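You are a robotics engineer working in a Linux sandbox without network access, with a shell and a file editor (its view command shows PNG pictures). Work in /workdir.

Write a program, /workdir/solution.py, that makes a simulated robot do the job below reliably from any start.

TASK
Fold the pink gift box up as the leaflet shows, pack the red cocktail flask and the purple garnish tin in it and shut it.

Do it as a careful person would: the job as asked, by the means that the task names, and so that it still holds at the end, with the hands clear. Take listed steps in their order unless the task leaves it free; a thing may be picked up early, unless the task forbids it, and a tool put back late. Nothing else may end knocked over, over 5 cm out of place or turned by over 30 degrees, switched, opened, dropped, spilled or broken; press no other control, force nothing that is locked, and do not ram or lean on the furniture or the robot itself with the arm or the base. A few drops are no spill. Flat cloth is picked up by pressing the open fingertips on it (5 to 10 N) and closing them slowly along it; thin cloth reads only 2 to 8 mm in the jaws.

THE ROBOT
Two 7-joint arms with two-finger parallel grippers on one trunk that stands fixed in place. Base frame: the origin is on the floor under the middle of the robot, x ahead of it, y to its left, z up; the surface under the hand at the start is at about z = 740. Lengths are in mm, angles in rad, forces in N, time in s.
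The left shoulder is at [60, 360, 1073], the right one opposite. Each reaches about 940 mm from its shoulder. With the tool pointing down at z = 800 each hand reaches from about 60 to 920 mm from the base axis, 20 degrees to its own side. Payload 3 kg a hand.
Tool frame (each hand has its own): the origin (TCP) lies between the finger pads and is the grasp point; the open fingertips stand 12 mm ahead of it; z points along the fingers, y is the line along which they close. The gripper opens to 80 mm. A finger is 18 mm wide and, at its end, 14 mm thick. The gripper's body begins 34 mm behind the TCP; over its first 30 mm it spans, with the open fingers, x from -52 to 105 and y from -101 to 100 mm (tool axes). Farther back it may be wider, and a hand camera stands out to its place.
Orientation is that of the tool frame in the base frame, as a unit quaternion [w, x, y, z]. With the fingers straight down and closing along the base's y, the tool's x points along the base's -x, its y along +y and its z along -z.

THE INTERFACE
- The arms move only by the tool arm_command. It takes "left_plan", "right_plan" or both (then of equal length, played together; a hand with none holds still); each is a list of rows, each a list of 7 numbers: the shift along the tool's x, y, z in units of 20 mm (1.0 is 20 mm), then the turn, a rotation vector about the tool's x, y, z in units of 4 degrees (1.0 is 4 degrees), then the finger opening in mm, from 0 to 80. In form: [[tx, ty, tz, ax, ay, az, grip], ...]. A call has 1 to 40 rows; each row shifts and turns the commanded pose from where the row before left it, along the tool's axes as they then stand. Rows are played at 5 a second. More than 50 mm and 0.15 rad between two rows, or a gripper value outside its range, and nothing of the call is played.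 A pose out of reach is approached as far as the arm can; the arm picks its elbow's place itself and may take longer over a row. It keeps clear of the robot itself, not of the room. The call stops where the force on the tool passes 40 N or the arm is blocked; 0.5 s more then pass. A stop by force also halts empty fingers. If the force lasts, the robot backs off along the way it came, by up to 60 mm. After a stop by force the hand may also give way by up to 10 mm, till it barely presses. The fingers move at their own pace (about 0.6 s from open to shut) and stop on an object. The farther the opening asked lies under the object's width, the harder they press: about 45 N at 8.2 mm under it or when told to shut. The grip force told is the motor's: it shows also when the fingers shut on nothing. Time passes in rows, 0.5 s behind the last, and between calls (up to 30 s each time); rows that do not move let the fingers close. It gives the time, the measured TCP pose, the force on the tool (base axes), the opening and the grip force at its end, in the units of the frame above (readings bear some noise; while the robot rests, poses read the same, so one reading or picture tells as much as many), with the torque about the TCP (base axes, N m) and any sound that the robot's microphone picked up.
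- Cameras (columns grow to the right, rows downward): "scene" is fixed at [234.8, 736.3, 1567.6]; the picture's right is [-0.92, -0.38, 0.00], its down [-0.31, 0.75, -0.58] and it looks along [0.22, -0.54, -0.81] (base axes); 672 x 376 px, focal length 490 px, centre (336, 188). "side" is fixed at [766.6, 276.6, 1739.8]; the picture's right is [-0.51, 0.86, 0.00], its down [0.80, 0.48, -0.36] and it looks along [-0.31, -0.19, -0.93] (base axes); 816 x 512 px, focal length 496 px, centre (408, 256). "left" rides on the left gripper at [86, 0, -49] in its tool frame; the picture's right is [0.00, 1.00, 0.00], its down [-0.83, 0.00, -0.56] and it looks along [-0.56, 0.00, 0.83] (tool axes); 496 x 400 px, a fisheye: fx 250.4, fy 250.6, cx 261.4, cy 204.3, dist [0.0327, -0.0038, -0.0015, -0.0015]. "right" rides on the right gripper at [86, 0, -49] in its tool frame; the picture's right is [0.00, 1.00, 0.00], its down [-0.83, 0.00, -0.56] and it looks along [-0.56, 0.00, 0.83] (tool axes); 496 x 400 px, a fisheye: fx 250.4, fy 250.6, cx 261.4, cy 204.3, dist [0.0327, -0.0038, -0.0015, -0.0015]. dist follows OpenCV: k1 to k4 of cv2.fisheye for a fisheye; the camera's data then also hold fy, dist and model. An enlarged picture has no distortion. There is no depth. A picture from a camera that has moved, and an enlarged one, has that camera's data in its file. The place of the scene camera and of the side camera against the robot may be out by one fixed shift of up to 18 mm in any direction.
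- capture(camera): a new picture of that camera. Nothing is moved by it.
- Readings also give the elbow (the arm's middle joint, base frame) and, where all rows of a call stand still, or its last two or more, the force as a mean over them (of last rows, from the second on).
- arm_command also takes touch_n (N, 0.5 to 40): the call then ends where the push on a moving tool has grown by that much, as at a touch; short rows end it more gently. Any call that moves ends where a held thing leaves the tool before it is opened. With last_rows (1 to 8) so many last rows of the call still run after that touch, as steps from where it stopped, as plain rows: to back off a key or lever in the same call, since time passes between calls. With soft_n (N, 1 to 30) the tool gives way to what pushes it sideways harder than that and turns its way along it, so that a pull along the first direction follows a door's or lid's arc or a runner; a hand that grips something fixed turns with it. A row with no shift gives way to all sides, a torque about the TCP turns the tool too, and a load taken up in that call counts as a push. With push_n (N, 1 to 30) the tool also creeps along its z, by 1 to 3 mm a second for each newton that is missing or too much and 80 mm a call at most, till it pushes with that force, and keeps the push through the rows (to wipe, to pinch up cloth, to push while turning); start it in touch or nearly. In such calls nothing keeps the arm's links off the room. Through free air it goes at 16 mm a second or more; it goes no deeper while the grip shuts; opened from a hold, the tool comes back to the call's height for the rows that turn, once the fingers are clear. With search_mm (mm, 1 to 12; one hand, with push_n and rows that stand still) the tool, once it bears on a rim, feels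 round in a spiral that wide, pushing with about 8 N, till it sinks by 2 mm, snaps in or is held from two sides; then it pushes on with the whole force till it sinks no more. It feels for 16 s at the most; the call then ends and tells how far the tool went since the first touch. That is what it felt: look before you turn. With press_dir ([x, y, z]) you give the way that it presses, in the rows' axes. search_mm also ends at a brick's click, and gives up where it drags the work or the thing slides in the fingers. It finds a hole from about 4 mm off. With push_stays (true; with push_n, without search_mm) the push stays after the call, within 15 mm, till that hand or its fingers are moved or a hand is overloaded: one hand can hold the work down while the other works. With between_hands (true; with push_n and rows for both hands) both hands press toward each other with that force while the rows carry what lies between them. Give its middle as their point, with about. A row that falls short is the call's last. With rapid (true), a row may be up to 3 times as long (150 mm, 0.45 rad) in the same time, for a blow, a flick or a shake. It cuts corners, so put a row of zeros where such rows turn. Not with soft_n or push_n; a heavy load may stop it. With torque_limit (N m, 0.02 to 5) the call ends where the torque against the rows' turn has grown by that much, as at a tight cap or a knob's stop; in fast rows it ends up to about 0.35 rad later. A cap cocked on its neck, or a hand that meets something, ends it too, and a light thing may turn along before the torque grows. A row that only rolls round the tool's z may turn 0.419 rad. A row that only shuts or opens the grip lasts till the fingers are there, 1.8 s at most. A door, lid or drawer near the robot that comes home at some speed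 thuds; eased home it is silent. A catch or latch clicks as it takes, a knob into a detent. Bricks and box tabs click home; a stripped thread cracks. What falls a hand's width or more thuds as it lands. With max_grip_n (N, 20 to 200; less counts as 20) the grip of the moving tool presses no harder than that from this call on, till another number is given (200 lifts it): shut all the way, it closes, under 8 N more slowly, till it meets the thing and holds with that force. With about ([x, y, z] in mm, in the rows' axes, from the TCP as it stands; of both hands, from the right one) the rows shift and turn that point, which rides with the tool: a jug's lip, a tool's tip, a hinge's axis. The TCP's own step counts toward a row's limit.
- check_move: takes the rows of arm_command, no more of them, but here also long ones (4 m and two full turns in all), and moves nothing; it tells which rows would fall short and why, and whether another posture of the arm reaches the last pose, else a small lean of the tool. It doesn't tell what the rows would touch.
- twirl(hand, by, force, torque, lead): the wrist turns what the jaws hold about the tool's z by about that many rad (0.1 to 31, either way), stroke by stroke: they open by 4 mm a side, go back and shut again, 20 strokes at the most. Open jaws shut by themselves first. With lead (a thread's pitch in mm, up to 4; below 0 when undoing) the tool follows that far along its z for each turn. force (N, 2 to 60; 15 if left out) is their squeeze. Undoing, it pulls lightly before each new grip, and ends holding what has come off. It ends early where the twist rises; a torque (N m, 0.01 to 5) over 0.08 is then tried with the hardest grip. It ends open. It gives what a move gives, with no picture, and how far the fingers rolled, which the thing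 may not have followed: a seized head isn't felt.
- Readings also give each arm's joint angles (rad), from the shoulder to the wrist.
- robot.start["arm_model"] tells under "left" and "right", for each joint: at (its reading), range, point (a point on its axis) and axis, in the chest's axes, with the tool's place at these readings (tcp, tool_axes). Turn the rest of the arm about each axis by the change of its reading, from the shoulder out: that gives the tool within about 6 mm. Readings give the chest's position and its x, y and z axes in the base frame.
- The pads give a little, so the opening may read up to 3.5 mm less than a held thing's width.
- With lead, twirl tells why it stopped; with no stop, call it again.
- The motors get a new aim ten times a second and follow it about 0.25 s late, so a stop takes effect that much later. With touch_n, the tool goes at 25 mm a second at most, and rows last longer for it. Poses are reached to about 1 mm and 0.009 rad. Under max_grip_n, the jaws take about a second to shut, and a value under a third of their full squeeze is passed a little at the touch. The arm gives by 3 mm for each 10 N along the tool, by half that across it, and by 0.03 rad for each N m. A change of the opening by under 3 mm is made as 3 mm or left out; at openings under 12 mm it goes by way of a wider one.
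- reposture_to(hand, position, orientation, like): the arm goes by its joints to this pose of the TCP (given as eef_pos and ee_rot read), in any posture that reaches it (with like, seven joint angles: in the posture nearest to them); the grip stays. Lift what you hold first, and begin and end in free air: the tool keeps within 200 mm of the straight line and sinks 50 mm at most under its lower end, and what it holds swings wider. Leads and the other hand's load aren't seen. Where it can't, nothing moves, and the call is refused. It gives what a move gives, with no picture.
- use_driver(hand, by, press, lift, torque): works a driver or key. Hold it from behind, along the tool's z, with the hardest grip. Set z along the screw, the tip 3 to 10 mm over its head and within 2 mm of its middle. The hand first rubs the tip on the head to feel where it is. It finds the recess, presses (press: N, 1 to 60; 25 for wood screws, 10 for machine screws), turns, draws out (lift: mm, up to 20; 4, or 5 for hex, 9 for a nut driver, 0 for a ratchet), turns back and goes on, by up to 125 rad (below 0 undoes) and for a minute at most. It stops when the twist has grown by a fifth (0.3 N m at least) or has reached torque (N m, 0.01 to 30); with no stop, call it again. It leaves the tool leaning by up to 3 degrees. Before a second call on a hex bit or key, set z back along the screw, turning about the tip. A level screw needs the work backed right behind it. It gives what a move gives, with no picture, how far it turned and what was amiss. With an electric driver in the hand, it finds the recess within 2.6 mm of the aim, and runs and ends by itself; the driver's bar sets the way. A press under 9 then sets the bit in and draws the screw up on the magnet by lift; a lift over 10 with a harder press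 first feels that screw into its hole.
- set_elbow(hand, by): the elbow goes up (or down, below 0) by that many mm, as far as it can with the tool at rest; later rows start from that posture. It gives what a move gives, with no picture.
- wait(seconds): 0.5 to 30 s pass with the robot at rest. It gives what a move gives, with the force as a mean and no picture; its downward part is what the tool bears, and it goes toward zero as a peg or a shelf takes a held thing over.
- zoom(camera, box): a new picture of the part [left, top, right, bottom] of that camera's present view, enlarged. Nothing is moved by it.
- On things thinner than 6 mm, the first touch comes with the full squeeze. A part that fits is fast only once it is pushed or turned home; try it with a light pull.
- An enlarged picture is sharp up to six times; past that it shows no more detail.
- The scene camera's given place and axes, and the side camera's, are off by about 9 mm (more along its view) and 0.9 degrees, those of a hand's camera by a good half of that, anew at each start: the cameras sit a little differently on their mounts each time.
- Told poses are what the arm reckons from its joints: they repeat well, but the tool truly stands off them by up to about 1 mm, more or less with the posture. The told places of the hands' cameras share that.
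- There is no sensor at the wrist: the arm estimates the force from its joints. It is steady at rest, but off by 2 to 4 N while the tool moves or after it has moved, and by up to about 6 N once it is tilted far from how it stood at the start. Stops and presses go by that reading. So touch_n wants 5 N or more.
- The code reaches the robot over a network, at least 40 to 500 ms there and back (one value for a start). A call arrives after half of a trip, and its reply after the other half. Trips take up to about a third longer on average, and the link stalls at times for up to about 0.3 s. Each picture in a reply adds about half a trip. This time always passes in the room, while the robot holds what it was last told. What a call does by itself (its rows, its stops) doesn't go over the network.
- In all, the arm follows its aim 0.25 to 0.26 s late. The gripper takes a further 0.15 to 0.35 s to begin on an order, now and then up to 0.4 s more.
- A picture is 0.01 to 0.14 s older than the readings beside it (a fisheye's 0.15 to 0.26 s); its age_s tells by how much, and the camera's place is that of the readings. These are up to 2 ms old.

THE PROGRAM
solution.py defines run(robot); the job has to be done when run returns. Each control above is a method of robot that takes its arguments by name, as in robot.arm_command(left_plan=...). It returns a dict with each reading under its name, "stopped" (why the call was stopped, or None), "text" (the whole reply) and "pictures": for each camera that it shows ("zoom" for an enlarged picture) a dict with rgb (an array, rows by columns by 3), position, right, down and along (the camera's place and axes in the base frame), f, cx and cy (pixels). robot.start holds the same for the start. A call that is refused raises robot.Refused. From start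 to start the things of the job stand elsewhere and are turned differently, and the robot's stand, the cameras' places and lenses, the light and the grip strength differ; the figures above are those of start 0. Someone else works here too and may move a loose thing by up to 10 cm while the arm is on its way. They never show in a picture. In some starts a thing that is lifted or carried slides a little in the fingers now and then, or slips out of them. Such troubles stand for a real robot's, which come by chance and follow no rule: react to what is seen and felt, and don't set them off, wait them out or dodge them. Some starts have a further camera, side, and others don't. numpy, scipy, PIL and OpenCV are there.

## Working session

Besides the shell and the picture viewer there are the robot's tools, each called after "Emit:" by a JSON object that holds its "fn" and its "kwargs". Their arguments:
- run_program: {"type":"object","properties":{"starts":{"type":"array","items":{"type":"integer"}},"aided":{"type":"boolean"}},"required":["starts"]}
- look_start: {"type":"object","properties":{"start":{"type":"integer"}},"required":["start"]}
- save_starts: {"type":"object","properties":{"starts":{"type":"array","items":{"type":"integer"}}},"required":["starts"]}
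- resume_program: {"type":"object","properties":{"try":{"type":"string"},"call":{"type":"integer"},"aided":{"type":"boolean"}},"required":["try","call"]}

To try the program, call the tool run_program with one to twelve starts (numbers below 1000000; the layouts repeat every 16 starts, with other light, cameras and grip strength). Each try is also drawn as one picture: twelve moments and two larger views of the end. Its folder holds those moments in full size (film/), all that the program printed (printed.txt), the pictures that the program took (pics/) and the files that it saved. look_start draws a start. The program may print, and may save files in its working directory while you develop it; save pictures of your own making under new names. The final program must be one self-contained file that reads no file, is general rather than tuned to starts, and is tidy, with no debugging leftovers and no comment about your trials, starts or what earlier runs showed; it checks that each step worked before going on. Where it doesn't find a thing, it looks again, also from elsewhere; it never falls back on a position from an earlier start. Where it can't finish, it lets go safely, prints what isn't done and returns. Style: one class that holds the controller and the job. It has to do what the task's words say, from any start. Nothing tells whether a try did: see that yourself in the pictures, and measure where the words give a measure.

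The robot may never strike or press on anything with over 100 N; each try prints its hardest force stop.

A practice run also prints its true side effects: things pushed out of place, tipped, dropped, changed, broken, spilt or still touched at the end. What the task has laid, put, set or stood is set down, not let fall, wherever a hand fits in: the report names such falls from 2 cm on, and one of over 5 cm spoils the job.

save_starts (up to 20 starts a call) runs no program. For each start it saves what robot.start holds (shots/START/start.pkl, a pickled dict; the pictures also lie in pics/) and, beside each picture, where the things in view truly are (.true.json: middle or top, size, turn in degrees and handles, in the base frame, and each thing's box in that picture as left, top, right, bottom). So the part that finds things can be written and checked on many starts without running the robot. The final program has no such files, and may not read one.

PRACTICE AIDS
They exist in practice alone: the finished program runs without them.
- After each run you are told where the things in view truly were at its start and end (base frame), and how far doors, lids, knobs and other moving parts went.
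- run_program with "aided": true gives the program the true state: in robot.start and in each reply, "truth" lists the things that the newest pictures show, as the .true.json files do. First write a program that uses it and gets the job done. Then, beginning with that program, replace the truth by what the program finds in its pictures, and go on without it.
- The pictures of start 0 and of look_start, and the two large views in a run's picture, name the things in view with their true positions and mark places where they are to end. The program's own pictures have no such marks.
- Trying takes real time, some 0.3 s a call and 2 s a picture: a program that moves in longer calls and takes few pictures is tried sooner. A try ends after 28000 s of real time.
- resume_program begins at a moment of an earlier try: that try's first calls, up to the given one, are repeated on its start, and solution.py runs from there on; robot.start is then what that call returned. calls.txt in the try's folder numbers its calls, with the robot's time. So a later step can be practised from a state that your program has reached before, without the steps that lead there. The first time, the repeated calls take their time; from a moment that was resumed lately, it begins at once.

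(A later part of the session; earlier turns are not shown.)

```bash
cd /workdir && ls && ls src keep dev && wc -l src/*.py
```

```text
dev
keep
pics
runs
shots
solution.py
src
start0
dev:
a.png
arm.py
armclear.py
b.png
brief.sh
c.png
clean.py
devlog.py
e1.py
e10.py
e11.py
e12.py
e13.py
e14.py
e15.py
e16.py
e17.py
e18.py
e19.py
e2.py
e20.py
e21.py
e3.py
e4.py
e5.py
e6.py
e7.py
e8.py
e9.py
ed.py
fail.py
geo.py
joints.py
last.sh
lib.py
m_left.png
m_right.png
m_scene.png
m_side.png
mall.sh
margins.py
mk.sh
mock.py
mock2.py
mock3.py
mont.py
multi.py
once.py
p1.py
p2.py
p3.py
p4.py
p5.py
p6.py
p7.py
p8.py
pic.py
q.py
q1.py
rebuild.py
rect.py
refit.py
refit2.py
relook.py
rolltrace.py
scan.py
snap.py
t1.py
t2.py
t3.py
t4.py
t5.py
t6.py
things.py
top.py
trace.py
vt.py
wingclear.py
x1.py

keep:
snap_052_start48.pkl
snap_052_start53.pkl
snap_052_start56.pkl
snap_052_start56@309.pkl
solution_051.py
solution_052.py
solution_061.py
solution_063.py
solution_069.py
src_051
src_052
src_063
src_066
src_068
src_069

src:
a2_init.py
a_head.py
b2_things.py
b_see.py
build.sh
c_move.py
d_hold.py
e_job.py
   25 src/a2_init.py
  154 src/a_head.py
   47 src/b2_things.py
  255 src/b_see.py
  326 src/c_move.py
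  521 src/d_hold.py
  396 src/e_job.py
 1724 total
```

```bash
cd /workdir && cat src/a_head.py src/a2_init.py src/b_see.py src/b2_things.py
```

```text
"""Fold the pink gift box, pack the flask and the tin, and shut the lid.

Box axes: u runs from the lid end to the front, v across it, z up; the origin
is the middle of the base, on the table. Lengths are in mm, angles in degrees.
"""
from contextlib import contextmanager, suppress
from itertools import islice, product

import cv2
import numpy as np
from scipy.spatial.distance import cdist
from scipy.spatial.transform import Rotation

TABLE = 740.0
UP = np.array([0.0, 0.0, 1.0])
DOWN = np.diag([-1.0, 1.0, -1.0])   # fingers down, camera toward the robot
HANDS = ('left', 'right')
OTHER = {'left': 'right', 'right': 'left'}
SHOULDER = {'left': np.array([60.0, 360.0]), 'right': np.array([60.0, -360.0])}
PARK = {'left': np.array([450.0, 500.0, 1040.0]), 'right': np.array([440.0, -170.0, 1040.0])}
LOOKOUT = {'left': np.array([440.0, 400.0, 1040.0]), 'right': PARK['right']}
ELBOW_OUT = {'left': 0.3, 'right': 0.1}     # the third joint's angle (rad) at which the arms have most room
CRAMPED, REACH = 345.0, 785.0       # an upright hand works between these distances from its shoulder

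TIP = 12.0                          # fingertips ahead of the TCP
PAD_HALF = 8.8                      # half the width of a fingertip
PAD_THICK = 14.3
HAND_BLOCKS = (((-26, 26), (-101, 101), (-95, -34)),    # body, camera and wrist, in the tool's axes
               ((26, 105), (-20, 20), (-70, -34)), ((-40, 40), (-40, 40), (-240, -95)))
CARD_HALF = 1.4                     # half the thickness of the card
CREASE_Z = 1.5                      # creases above the table

WALL = 53.0                         # from the foot crease to the top of a wall
RIM = 6.8                           # the narrow top of the front wall
STRIP = ('front', 'rim', 'inner')   # the panels that make the front wall
SIDE_V, EAR_U, END_U = 76.5, 78.2, 81.5
LID, WING_V, WING, FLAP = 153.0, 72.3, 44.0, 43.8
FLAP_U = -END_U - WALL - LID
POSE = ('x', 'y', 'yaw')
MOUNT = {(hand, k): 6.0 if k < 3 else 0.6 for hand in HANDS for k in range(6)}   # how far a camera may be out

THINGS = {'flask': (52.0, 90.0), 'tin': (52.0, 52.0)}   # width and length of the body
SWEEP = {'flask': 74.0, 'tin': 50.0}                    # how far it reaches from the fingers, with a margin
THING_HEIGHT = 18.0
LOW_GRIP, HIGH_GRIP = 3.0, 8.7      # fingertips above the table; a high grip keeps the hand above the box's walls
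LEANS = (0, 15, 25, 35, 45)         # a hand that leans reaches farther
LEEWAY = 28.0                       # what the fingers need beside the card
CAP = 19.0                          # of the flask, beyond its body

AREA = ((200.0, 1100.0), (-700.0, 850.0))   # where things are looked for
CELL, FINE_CELL = 5.0, 2.0
MAP_ORIGIN = np.array([340.0, 140.0])       # the base's middle in the map of panels
EDGE_NOISE = 2.0                            # pixels
EDGE_ON = 0.15                              # a panel seen under a flatter angle (rad) shows no pink


def rot(axis, degrees):
    """Rotation matrix about an axis."""
    axis = np.asarray(axis, float)
    return cv2.Rodrigues(axis * (np.radians(degrees) / np.linalg.norm(axis)))[0]


def unit(degrees):
    """Unit vector in a plane."""
    return np.array([np.cos(np.radians(degrees)), np.sin(np.radians(degrees))])


def upright(heading):
    """Turn of a tool that points down with its camera toward a heading."""
    return rot(UP, heading + 180) @ DOWN


def ramp(value, low, high):
    """0 at low, 1 at high and level beyond them."""
    return np.clip((value - low) / (high - low), 0, 1)


def part(kind, sign):
    """Name of the panel of a pair that lies on the given side of v."""
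    return kind + ('+' if sign > 0 else '-')


def blank_panels():
    """The flat blank: name -> (parent, point on the crease, way out, outline).

    The side of an outline that closes it, last corner to first, is its crease.
    """
    def both(half):
        return half + [(u, -v) for u, v in half[::-1]]

    panels = {
        'base': (None, None, None, both([(-81.5, 76.5), (81.5, 76.5)])),
        'front': ('base', (81.5, 0), (1, 0), both([(81.5, 77.8), (134.5, 77.8)])),
        'rim': ('front', (134.5, 0), (1, 0), both([(134.5, 75.0), (141.3, 75.0)])),
        'inner': ('rim', (141.3, 0), (1, 0), both(
            [(141.3, 73.8), (191.4, 70.8), (191.4, 59), (194.4, 57), (194.4, 26), (191.4, 24)])),
        'back': ('base', (-81.5, 0), (-1, 0), both([(-81.5, 76.3), (-134.5, 76.3)])),
        'lid': ('back', (-134.5, 0), (-1, 0), both([(-134.5, 73.0), (-288.3, 73.0)])),
        'flap': ('lid', (-288.0, 0), (-1, 0), both([(-288.3, 67), (-332.1, 55.3)])),
    }
    side = [(-78.2, 76.5), (-78.2, 129.3), (78.2, 129.3), (78.2, 76.5)]
    wing = [(-141.8, 72.3), (-143.8, 81), (-150.2, 90), (-160.3, 99), (-174, 108),
            (-190, 116.3), (-263.8, 116.3), (-281, 72.3)]
    for sv in (1, -1):
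        panels[part('side', sv)] = ('base', (0, sv * SIDE_V), (0, sv), [(u, sv * v) for u, v in side])
        panels[part('wing', sv)] = ('lid', (0, sv * WING_V), (0, sv), [(u, sv * v) for u, v in wing])
        for su, kind, end in ((1, 'front ear', 137.3), (-1, 'back ear', 139.0)):
            ear = [(78.2, 79.5), (end, 79.5), (end, 117.3), (end - 19.8, 127.5), (78.2, 127.5)]
            panels[part(kind, sv)] = (part('side', sv), (su * EAR_U, 0), (su, 0),
                                      [(su * u, sv * v) for u, v in ear])
    return panels


def outline_samples(panels, spacing=7.0):
    """Points along all outlines, with their tangents and outward normals.

    'kind' is 0 at a corner, 1 on a crease, 2 on a cut edge and 3 in a tab slot.
    """
    rows = []
    for index, (parent, _, _, outline) in enumerate(panels.values()):
        corners = np.array(outline, float)
        winding = np.sign(cv2.contourArea(corners.astype(np.float32), True))
        for k, start in enumerate(corners):
            step = corners[(k + 1) % len(corners)] - start
            length = np.linalg.norm(step)
            along = step / length
            out = winding * np.array([along[1], -along[0]])
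            joined = any(p[0] == list(panels)[index] and out @ p[2] > 0.99 for p in panels.values())
            kind = 1 if joined or parent is None or k == len(corners) - 1 else 2
            count = int(round(length / spacing))
            rows.append([*start, *along, *out, index, 0])
            rows += [[*(start + step * (j + 0.5) / count), *along, *out, index, kind] for j in range(count)]
    rows += [[74.5, sv * v, 0, 1, 1, 0, 0, 3] for sv in (1, -1) for v in np.arange(28, 57, spacing)]
    rows = np.array(rows)

    def spatial(first):
        return np.column_stack([rows[:, first:first + 2], np.zeros(len(rows))])
    return {'at': spatial(0), 'along': spatial(2), 'out': spatial(4),
            'panel': rows[:, 6].astype(int), 'kind': rows[:, 7].astype(int)}


PANELS = blank_panels()
SAMPLES = outline_samples(PANELS)
OPEN_BOX = {**dict.fromkeys(PANELS, 90.0), 'back': 40.0, 'lid': 0.0, 'flap': 50.0}    # as it stands to be packed
RINGS = [np.flatnonzero((SAMPLES['panel'] == i) & (SAMPLES['kind'] < 3)) for i in range(len(PANELS))]


def read(image, pixels):
    """Values of an image at sub-pixel places; zero outside of it."""
    grid = (np.asarray(pixels, np.float32) - 0.5).reshape(-1, pixels.shape[-2], 2)
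    values = cv2.remap(image, grid[..., 0], grid[..., 1], cv2.INTER_LINEAR)
    return values.reshape(pixels.shape[:-1] + image.shape[2:])


class GiftBoxJob:
    """Sees with the two hand cameras, moves both arms and does the job step by step.

    One hand holds the card while the other folds a panel. Card springs back, so
    panels are bent past their place and held there for a while.
    """

    def __init__(self, robot):
        self.robot = robot
        self.reading = robot.start
        self.aim = {hand: self.pose(hand) for hand in HANDS}
        self.opening = {hand: float(np.clip(self.reading[hand + '_gripper_width'], 0, 80)) for hand in HANDS}
        self.elbows = dict(ELBOW_OUT)
        self.home = {}              # each arm's joint angles at its place of rest
        self.holder = None          # the hand that holds the card
        self.pinching = False       # whether it does so by the near side wall, or by pressing
        self.clicks = self.tries = 0
        self.cast = {}              # the table's colour in each camera
        self.state = dict.fromkeys([*POSE, *PANELS, *MOUNT, 'tipped'], 0.0)
        self.edge = self.table_end = self.station = None
        self.things = {}
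        self.panel_map = np.zeros((280, 540), np.float32)
        for index, panel in enumerate(PANELS.values()):
            cv2.fillPoly(self.panel_map, [np.rint(panel[3] + MAP_ORIGIN - 0.5).astype(np.int32)], index + 1)

    # ------------------------------------------------------------ pictures

    def make_view(self, hand, picture):
        """A hand camera's picture, with maps of the colours that matter."""
        rgb = cv2.GaussianBlur(picture['rgb'].astype(np.float32), (0, 0), 0.8)
        red, green, blue = cv2.split(rgb)
        light = (red + green + blue) / 3 + 10
        view = {**picture, 'hand': hand, 'axes': np.column_stack([picture[key] for key in ('right', 'down', 'along')])}
        usable = (light > 28) & self.unhidden(view)
        magenta = (red + blue - 2 * green) / light
        warmth = (red - blue) / light
        if hand not in self.cast:
            warm = usable & (warmth > np.percentile(warmth[usable], 60))
            wood = warm & (magenta < np.percentile(magenta[warm], 20) + 0.1)
            self.cast[hand] = np.median(magenta[wood]), np.median(warmth[wood])
        magenta -= self.cast[hand][0]
        warmth -= self.cast[hand][1]
        pink = ramp(magenta, 0.1, 0.26)
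        level = np.clip(magenta, 0, 0.6) * usable
        groove = ramp(cv2.morphologyEx(level, cv2.MORPH_BLACKHAT, np.ones((9, 9), np.uint8)), 0.05, 0.3)
        wood = ramp(warmth, -0.26, -0.16) * (1 - pink)
        maps = {'usable': 1, 'pink': pink, 'wood': wood, 'ink': magenta * light,
                'vote': 1.2 * pink - 0.8 * wood - 0.2,
                'groove': cv2.GaussianBlur(groove, (0, 0), 1.0),
                'orange': red - blue, 'yellow': (green - blue) / light,
                'flask': ramp(warmth, 0.0, 0.12) * magenta,
                'tin': ramp(warmth, -0.28, -0.38) * ramp(magenta, 0.08, 0.18) * (warmth > -1)}
        return {**view, **{key: (value * usable).astype(np.float32) for key, value in maps.items()}}

    def unhidden(self, view):
        """The pixels of a view that neither its own gripper's body nor the other hand fills."""
        mask = np.ones(view['rgb'].shape[:2], np.uint8)
        mask[int(0.87 * len(mask)):] = 0
        place, axes = self.pose(OTHER[view['hand']])
        for block in HAND_BLOCKS:
            points = np.stack(np.meshgrid(*(np.linspace(*span, 4) for span in block)), -1).reshape(-1, 3)
            points = place + points @ axes.T
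            ahead = points[(points - view['position']) @ view['along'] > -20]
            if len(ahead):
                cv2.fillConvexPoly(mask, cv2.convexHull(self.project(view, ahead).astype(np.int32)), 0)
        return mask > 0

    def camera(self, view, state=None):
        """Place and axes of a view's camera, corrected for how it sits on its mount."""
        mount = np.array([(state or self.state)[view['hand'], k] for k in range(6)])
        return view['position'] + view['axes'] @ mount[:3], view['axes'] @ cv2.Rodrigues(np.radians(mount[3:]))[0]

    def project(self, view, points, state=None):
        """Pixels of points in a fisheye view."""
        place, axes = self.camera(view, state)
        x, y, z = np.moveaxis((points - place) @ axes, -1, 0)
        radius = np.hypot(x, y) + 1e-9
        angle = np.arctan2(radius, z)
        bend = np.polyval([*view['dist'][::-1], 1], np.minimum(angle, 1.4) ** 2)
        scale = angle * bend / radius
        return np.stack([view['cx'] + view['f'] * x * scale, view['cy'] + view['fy'] * y * scale], -1)

    def plan_view(self, view, key, height=0.0, cell=CELL):
        """One of a view's maps, laid out on a level plane: rows are x, columns y."""
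        x, y = np.meshgrid(np.arange(*AREA[0], cell), np.arange(*AREA[1], cell), indexing='ij')
        return read(view[key], self.project(view, np.stack([x, y, np.full_like(x, TABLE + height)], -1)))

    # ------------------------------------------------------------ box model

    @staticmethod
    def panel_frames(state):
        """Turns and shifts that take each panel from the flat blank to its place.

        A tipped box lies on its lid and not on its base.
        """
        frames = {'base': (rot(UP, state['yaw']), np.array([state['x'], state['y'], TABLE + CREASE_Z]))}
        for name, (parent, crease, out, _) in PANELS.items():
            if parent:
                turn, shift = frames[parent]
                fold, crease = rot((out[1], -out[0], 0), state[name]), np.array([*crease, 0.0])
                frames[name] = turn @ fold, shift + turn @ (crease - fold @ crease)
        turns, shifts = (np.array(column) for column in zip(*frames.values()))
        if state['tipped']:
            tip = turns[0] @ frames['lid'][0].T
            return tip @ turns, shifts[0] + (shifts - frames['lid'][1]) @ tip.T
        return turns, shifts

    def outline(self, state, lift=0.0):
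        """The outline samples in the room, raised off the middle of the card by lift."""
        turns, shifts = (a[SAMPLES['panel']] for a in self.panel_frames(state))
        return np.einsum('nij,nj->ni', turns, SAMPLES['at'] + np.outer(lift, UP)) + shifts

    def render(self, view, state):
        """What a view should show: the box's silhouette and the pixels of its outlines."""
        turns, shifts = self.panel_frames(state)
        eye = self.camera(view, state)[0]
        facing = np.sign(np.einsum('ni,ni->n', eye - shifts, turns[:, :, 2]))
        lift = CARD_HALF * facing[SAMPLES['panel']]
        pixels = self.project(view, self.outline(state, lift), state)
        mask = np.zeros(view['pink'].shape, np.uint8)
        for ring in RINGS:
            cv2.fillPoly(mask, [np.rint((pixels[ring] - 0.5) * 8).astype(np.int32)], 1, shift=3)
        return mask.astype(np.float32), pixels, lift

    def visible_edges(self, view, state):
        """Which outline samples no panel hides, and which of these show a cut face."""
        turns, shifts = self.panel_frames(state)
        eye, points = self.camera(view, state)[0], self.outline(state)
        seen = SAMPLES['kind'] > 0
        for index, (turn, shift) in enumerate(zip(turns, shifts)):
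            start, end = (points - shift) @ turn, (eye - shift) @ turn
            crosses = (start[:, 2] * end[2] < 0) & (np.abs(start[:, 2]) > 2)
            hit = start + (end - start) * (start[:, 2:] / (start[:, 2:] - end[2] + 1e-9))
            seen &= ~(crosses & (read(self.panel_map, hit[:, :2] + MAP_ORIGIN) == index + 1))
        sight = eye - points
        out = np.einsum('nij,nj->ni', turns[SAMPLES['panel']], SAMPLES['out'])
        width = 2 * CARD_HALF * view['f'] * np.einsum('ni,ni->n', out, sight) / np.einsum('ni,ni->n', sight, sight)
        cut = (SAMPLES['kind'] == 2) & (width > 1.3) & (points[:, 2] > TABLE + 8)
        return seen, seen & (cut | (SAMPLES['kind'] == 3))

    def agreement(self, views, state, grooves=False):
        """How well a state of the box explains the pink in the views."""
        score = 0.0
        for view in views:
            score += float(np.vdot(self.render(view, state)[0], view['vote']))
            if grooves:
                pixels = self.project(view, self.outline(state), state)
                score += 40 * read(view['groove'], pixels)[self.visible_edges(view, state)[1]].sum()
        return score

    def match_edges(self, view, state, span):
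        """Pair the model's edges with those that a view shows within span pixels.

        Gives the samples paired, their lifts, the pixels found, the directions
        searched, and how many samples the view plainly contradicts.
        """
        mask, pixels, lift = self.render(view, state)
        seen, cut = self.visible_edges(view, state)
        points = self.outline(state)
        turns, sight = self.panel_frames(state)[0][SAMPLES['panel']], points - self.camera(view, state)[0]
        edge_on = np.abs(np.einsum('ni,ni->n', turns[:, :, 2], sight)) < EDGE_ON * np.linalg.norm(sight, axis=1)
        along = np.einsum('nij,nj->ni', turns, SAMPLES['along'])
        middles = self.project(view, points, state)
        tangent = self.project(view, points + along, state) - middles
        size = np.linalg.norm(tangent, axis=1, keepdims=True)
        tangent /= size + 1e-9
        normal = tangent[:, ::-1] * [1, -1]
        normal *= np.where(read(mask, pixels + 2 * normal) > read(mask, pixels - 2 * normal), -1, 1)[:, None]

        def covered(offset):
            return read(mask, pixels + offset * normal) > 0.5
        rim = seen & ~edge_on & (SAMPLES['kind'] < 3) & covered(-3) & ~covered(1.5) & ~covered(3.5) & ~covered(6)
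        groove = cut & covered(-6) & covered(6)
        inside = cv2.erode(view['usable'], np.ones((3, 3)), borderValue=0)
        index = np.flatnonzero((rim | groove) & (size[:, 0] > 0.25) & (read(inside, pixels) > 0.5))
        if not len(index):
            return index, lift * 0, np.zeros((0, 2)), np.zeros((0, 2)), 0
        lift = np.where(rim | (SAMPLES['kind'] == 3), lift, 0.0)
        start = np.where(rim[:, None], pixels, self.project(view, self.outline(state, lift), state))[index]
        rim, normal, tangent = rim[index], normal[index], tangent[index]

        offsets = np.arange(-span - 5, span + 5.1, 0.5)
        lines = start[:, None] + offsets[:, None] * normal[:, None]
        ink, pink, wood, dark = (np.mean([read(view[key], lines + k * tangent[:, None]) for k in (-2, 0, 2)], 0)
                                 for key in ('ink', 'pink', 'wood', 'groove'))
        kernel = np.arange(-10, 11) * np.exp(-0.5 * (np.arange(-10, 11) / 2.5) ** 2)
        fall = cv2.filter2D(ink, -1, -kernel[None] / np.abs(kernel).sum())[:, 10:-10]
        step = np.clip(pink[:, 4:-16] - pink[:, 16:-4], 0, 1)
        response = np.where(rim[:, None], fall * (step > 0.5) / 8, dark[:, 10:-10] * 3)
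        offsets = offsets[10:-10]
        best = np.argmax(response * (1 - 0.5 * (offsets / span) ** 2), axis=1)
        rows = np.arange(len(best))
        near = np.abs(np.arange(len(offsets)) - best[:, None]) <= 4
        weight = np.clip(response - 0.6 * response[rows, best][:, None], 0, None) * near + 1e-9
        found = start + normal * ((weight @ offsets) / weight.sum(1))[:, None]
        good = (response[rows, best] > 0.6) & (best > 0) & (best < len(offsets) - 1)
        middle = pink.shape[1] // 2
        wrong = rim & ~good & ((wood[:, middle - 9] > 0.6) | (pink[:, middle + 9] > 0.6))
        return index[good], lift, found[good], normal[good], int(wrong.sum())

    def refine(self, views, state, spread, spans=(9, 5, 3, 3)):
        """Fit the named values to the edges in the views; spread is how far each may be off.

        Gives the state, the uncertainty of each value, the number of edge points
        that agree with it and their share of all that say anything.
        """
        names, prior, state = list(spread), dict(state), dict(state)
        sigma = np.array([spread[n] for n in names], float)
        for span in spans:
            pairs = [self.match_edges(view, state, span) for view in views]

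            def misfit(trial):
                return np.concatenate([
                    np.einsum('ni,ni->n', self.project(view, self.outline(trial, lift)[index], trial) - found, normal)
                    for view, (index, lift, found, normal, _) in zip(views, pairs)])
            error = misfit(state)
            slope = np.column_stack([(misfit({**state, n: state[n] + 0.05}) - error) / 0.05 for n in names])
            gone = np.array([state[n] - prior[n] for n in names])
            change = np.zeros(len(names))
            for scale in (span, span / 2, span / 4, span / 4):
                weight = 1 / (1 + ((error + slope @ change) / scale) ** 2) ** 2 / EDGE_NOISE ** 2
                stiffness = slope.T @ (slope * weight[:, None]) + np.diag(sigma ** -2)
                change = -np.linalg.solve(stiffness, slope.T @ (weight * error) + gone / sigma ** 2)
            for name, delta in zip(names, change):
                state[name] += delta
        error = np.abs(error + slope @ change)
        agree = int((error < 2).sum())
        share = agree / max(1, len(error) + sum(pair[4] for pair in pairs))
        return state, dict(zip(names, np.sqrt(np.diag(np.linalg.inv(stiffness))))), agree, share

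    def slide(self, views, state, steps=(12, 6, 3)):
        """Shift and turn the model for as long as it covers the pink better."""
        best = self.agreement(views, state)
        for step in steps:
            for _ in range(12):
                trials = [{**state, name: state[name] + sign * step / (4 if name == 'yaw' else 1)}
                          for name in POSE for sign in (1, -1)]
                scores = [self.agreement(views, trial) for trial in trials]
                if max(scores) <= best:
                    break
                best, state = max(scores), trials[int(np.argmax(scores))]
        return state

    def scan(self, views, state, names):
        """The angles of these folds that suit the views best; a panel is tried with the one that hangs on it."""
        def best(group, step):
            trials = [dict(zip(group, angles)) for angles in product(np.arange(0.0, 112, step), repeat=len(group))]
            return max(({**state, **trial} for trial in trials), key=merit)

        def merit(trial):
            """Card springs back, so it takes more to show that a fold goes beyond what was expected."""
            gain = np.array([trial[name] - expected[name] for name in names])
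            return self.agreement(views, trial, True) - 0.5 * np.abs(gain).sum() - 6 * np.maximum(gain - 12, 0).sum()
        expected = state
        for name in names:
            for child in names:
                if PANELS[child][0] == name:
                    state = best((name, child), 10)
        for name in names:
            state = best((name,), 3)
        return state

    def search_table(self, views, state):
        """Look for the box, folded as it is, all over the table."""
        votes = np.mean([self.plan_view(view, 'vote', 3) for view in views], 0).astype(np.float32)
        half = int(350 / CELL)
        votes = cv2.copyMakeBorder(votes, half, half, half, half, cv2.BORDER_CONSTANT, value=0)
        found = []
        for yaw in range(0, 360, 5):
            points = self.outline({**state, 'x': 0, 'y': 0, 'yaw': yaw})[:, 1::-1] / CELL + half
            stamp = np.zeros((2 * half + 1,) * 2, np.float32)
            for ring in RINGS:
                cv2.fillPoly(stamp, [np.rint(points[ring]).astype(np.int32)], 1)
            _, score, _, (column, row) = cv2.minMaxLoc(cv2.matchTemplate(votes, stamp, cv2.TM_CCORR))
            found.append((score, yaw, AREA[0][0] + row * CELL, AREA[1][0] + column * CELL))
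        first = max(found)
        opposite = max(f for f in found if abs((f[1] - first[1]) % 360 - 180) < 30)
        trials = [self.slide(views, {**state, 'x': x, 'y': y, 'yaw': yaw}) for _, yaw, x, y in (first, opposite)]
        return max(trials, key=lambda trial: self.agreement(views, trial))

    # ------------------------------------------------------------ table, flask and tin

    def find_table(self, views):
        """Where the table's near edge (x) and its right end (y) are."""
        rise_x = rise_y = 0
        for view in views:
            orange = self.plan_view(view, 'orange')
            known = (self.plan_view(view, 'usable') > 0.99) & (self.plan_view(view, 'pink') < 0.1)
            rise_x = rise_x + (orange[2:] - orange[:-2]) * (known[2:] & known[:-2])
            rise_y = rise_y + (orange[:, 2:] - orange[:, :-2]) * (known[:, 2:] & known[:, :-2])
        x, y = (np.arange(*span, CELL)[1:-1] for span in AREA)
        row = np.argmax(rise_x.sum(1) * (x < self.state['x']))
        column = np.argmax(rise_y[row:row + 80].sum(0) * (y < self.state['y'] - 150))
        return x[row], y[column]

    def patches(self, view, name):
        """Middle, size and heading of each patch on the table that has the colour of the flask or the tin."""
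        colour = self.plan_view(view, name, THING_HEIGHT / 2, FINE_CELL)
        for level in (0.5, 0.8, 1.1):       # pink card in shadow is nearly as red as the flask
            patch = cv2.morphologyEx((colour > level).astype(np.uint8), cv2.MORPH_CLOSE, np.ones((7, 7), np.uint8))
            for contour in cv2.findContours(patch, cv2.RETR_LIST, cv2.CHAIN_APPROX_SIMPLE)[0]:
                if cv2.contourArea(contour, True) < 0:      # an outer edge, not that of a hole
                    corners = contour[:, 0, ::-1] * FINE_CELL + [AREA[0][0], AREA[1][0]]
                    middle, size, heading = cv2.minAreaRect(corners.astype(np.float32))
                    yield np.array(middle, float), np.sort(size) + FINE_CELL, heading + 90 * (size[1] > size[0])

    def find_thing(self, views, name):
        """Middle and heading of the flask's or the tin's body, or None if no view shows it.

        The flask has a white label, and it heads toward its golden cap.
        """
        def along(key, distances):
            sites = [[*(middle + distance * unit(heading)), TABLE + THING_HEIGHT] for distance in distances]
            return read(view[key], self.project(view, np.array(sites))).mean()
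        best, found = 30.0, None
        cap = THINGS[name][1] / 2 + np.array([7, 11, 15])
        for view in views:
            eye = self.camera(view)[0]
            for middle, size, heading in self.patches(view, name):
                smear = np.linalg.norm(middle - eye[:2]) * THING_HEIGHT / (eye[2] - TABLE)
                excess = size - THINGS[name]
                doubt = np.abs(excess - np.clip(excess, 0, smear)).sum() * 1.5 + smear / 2
                if (doubt < best and np.linalg.norm(middle - SHOULDER['right']) < REACH + 170
                        and (name == 'tin' or along('flask', range(-15, 16, 5)) < 0.25)):
                    best, found = doubt, (middle, heading + 180 * (along('yellow', -cap) > along('yellow', cap)))
        return found
```

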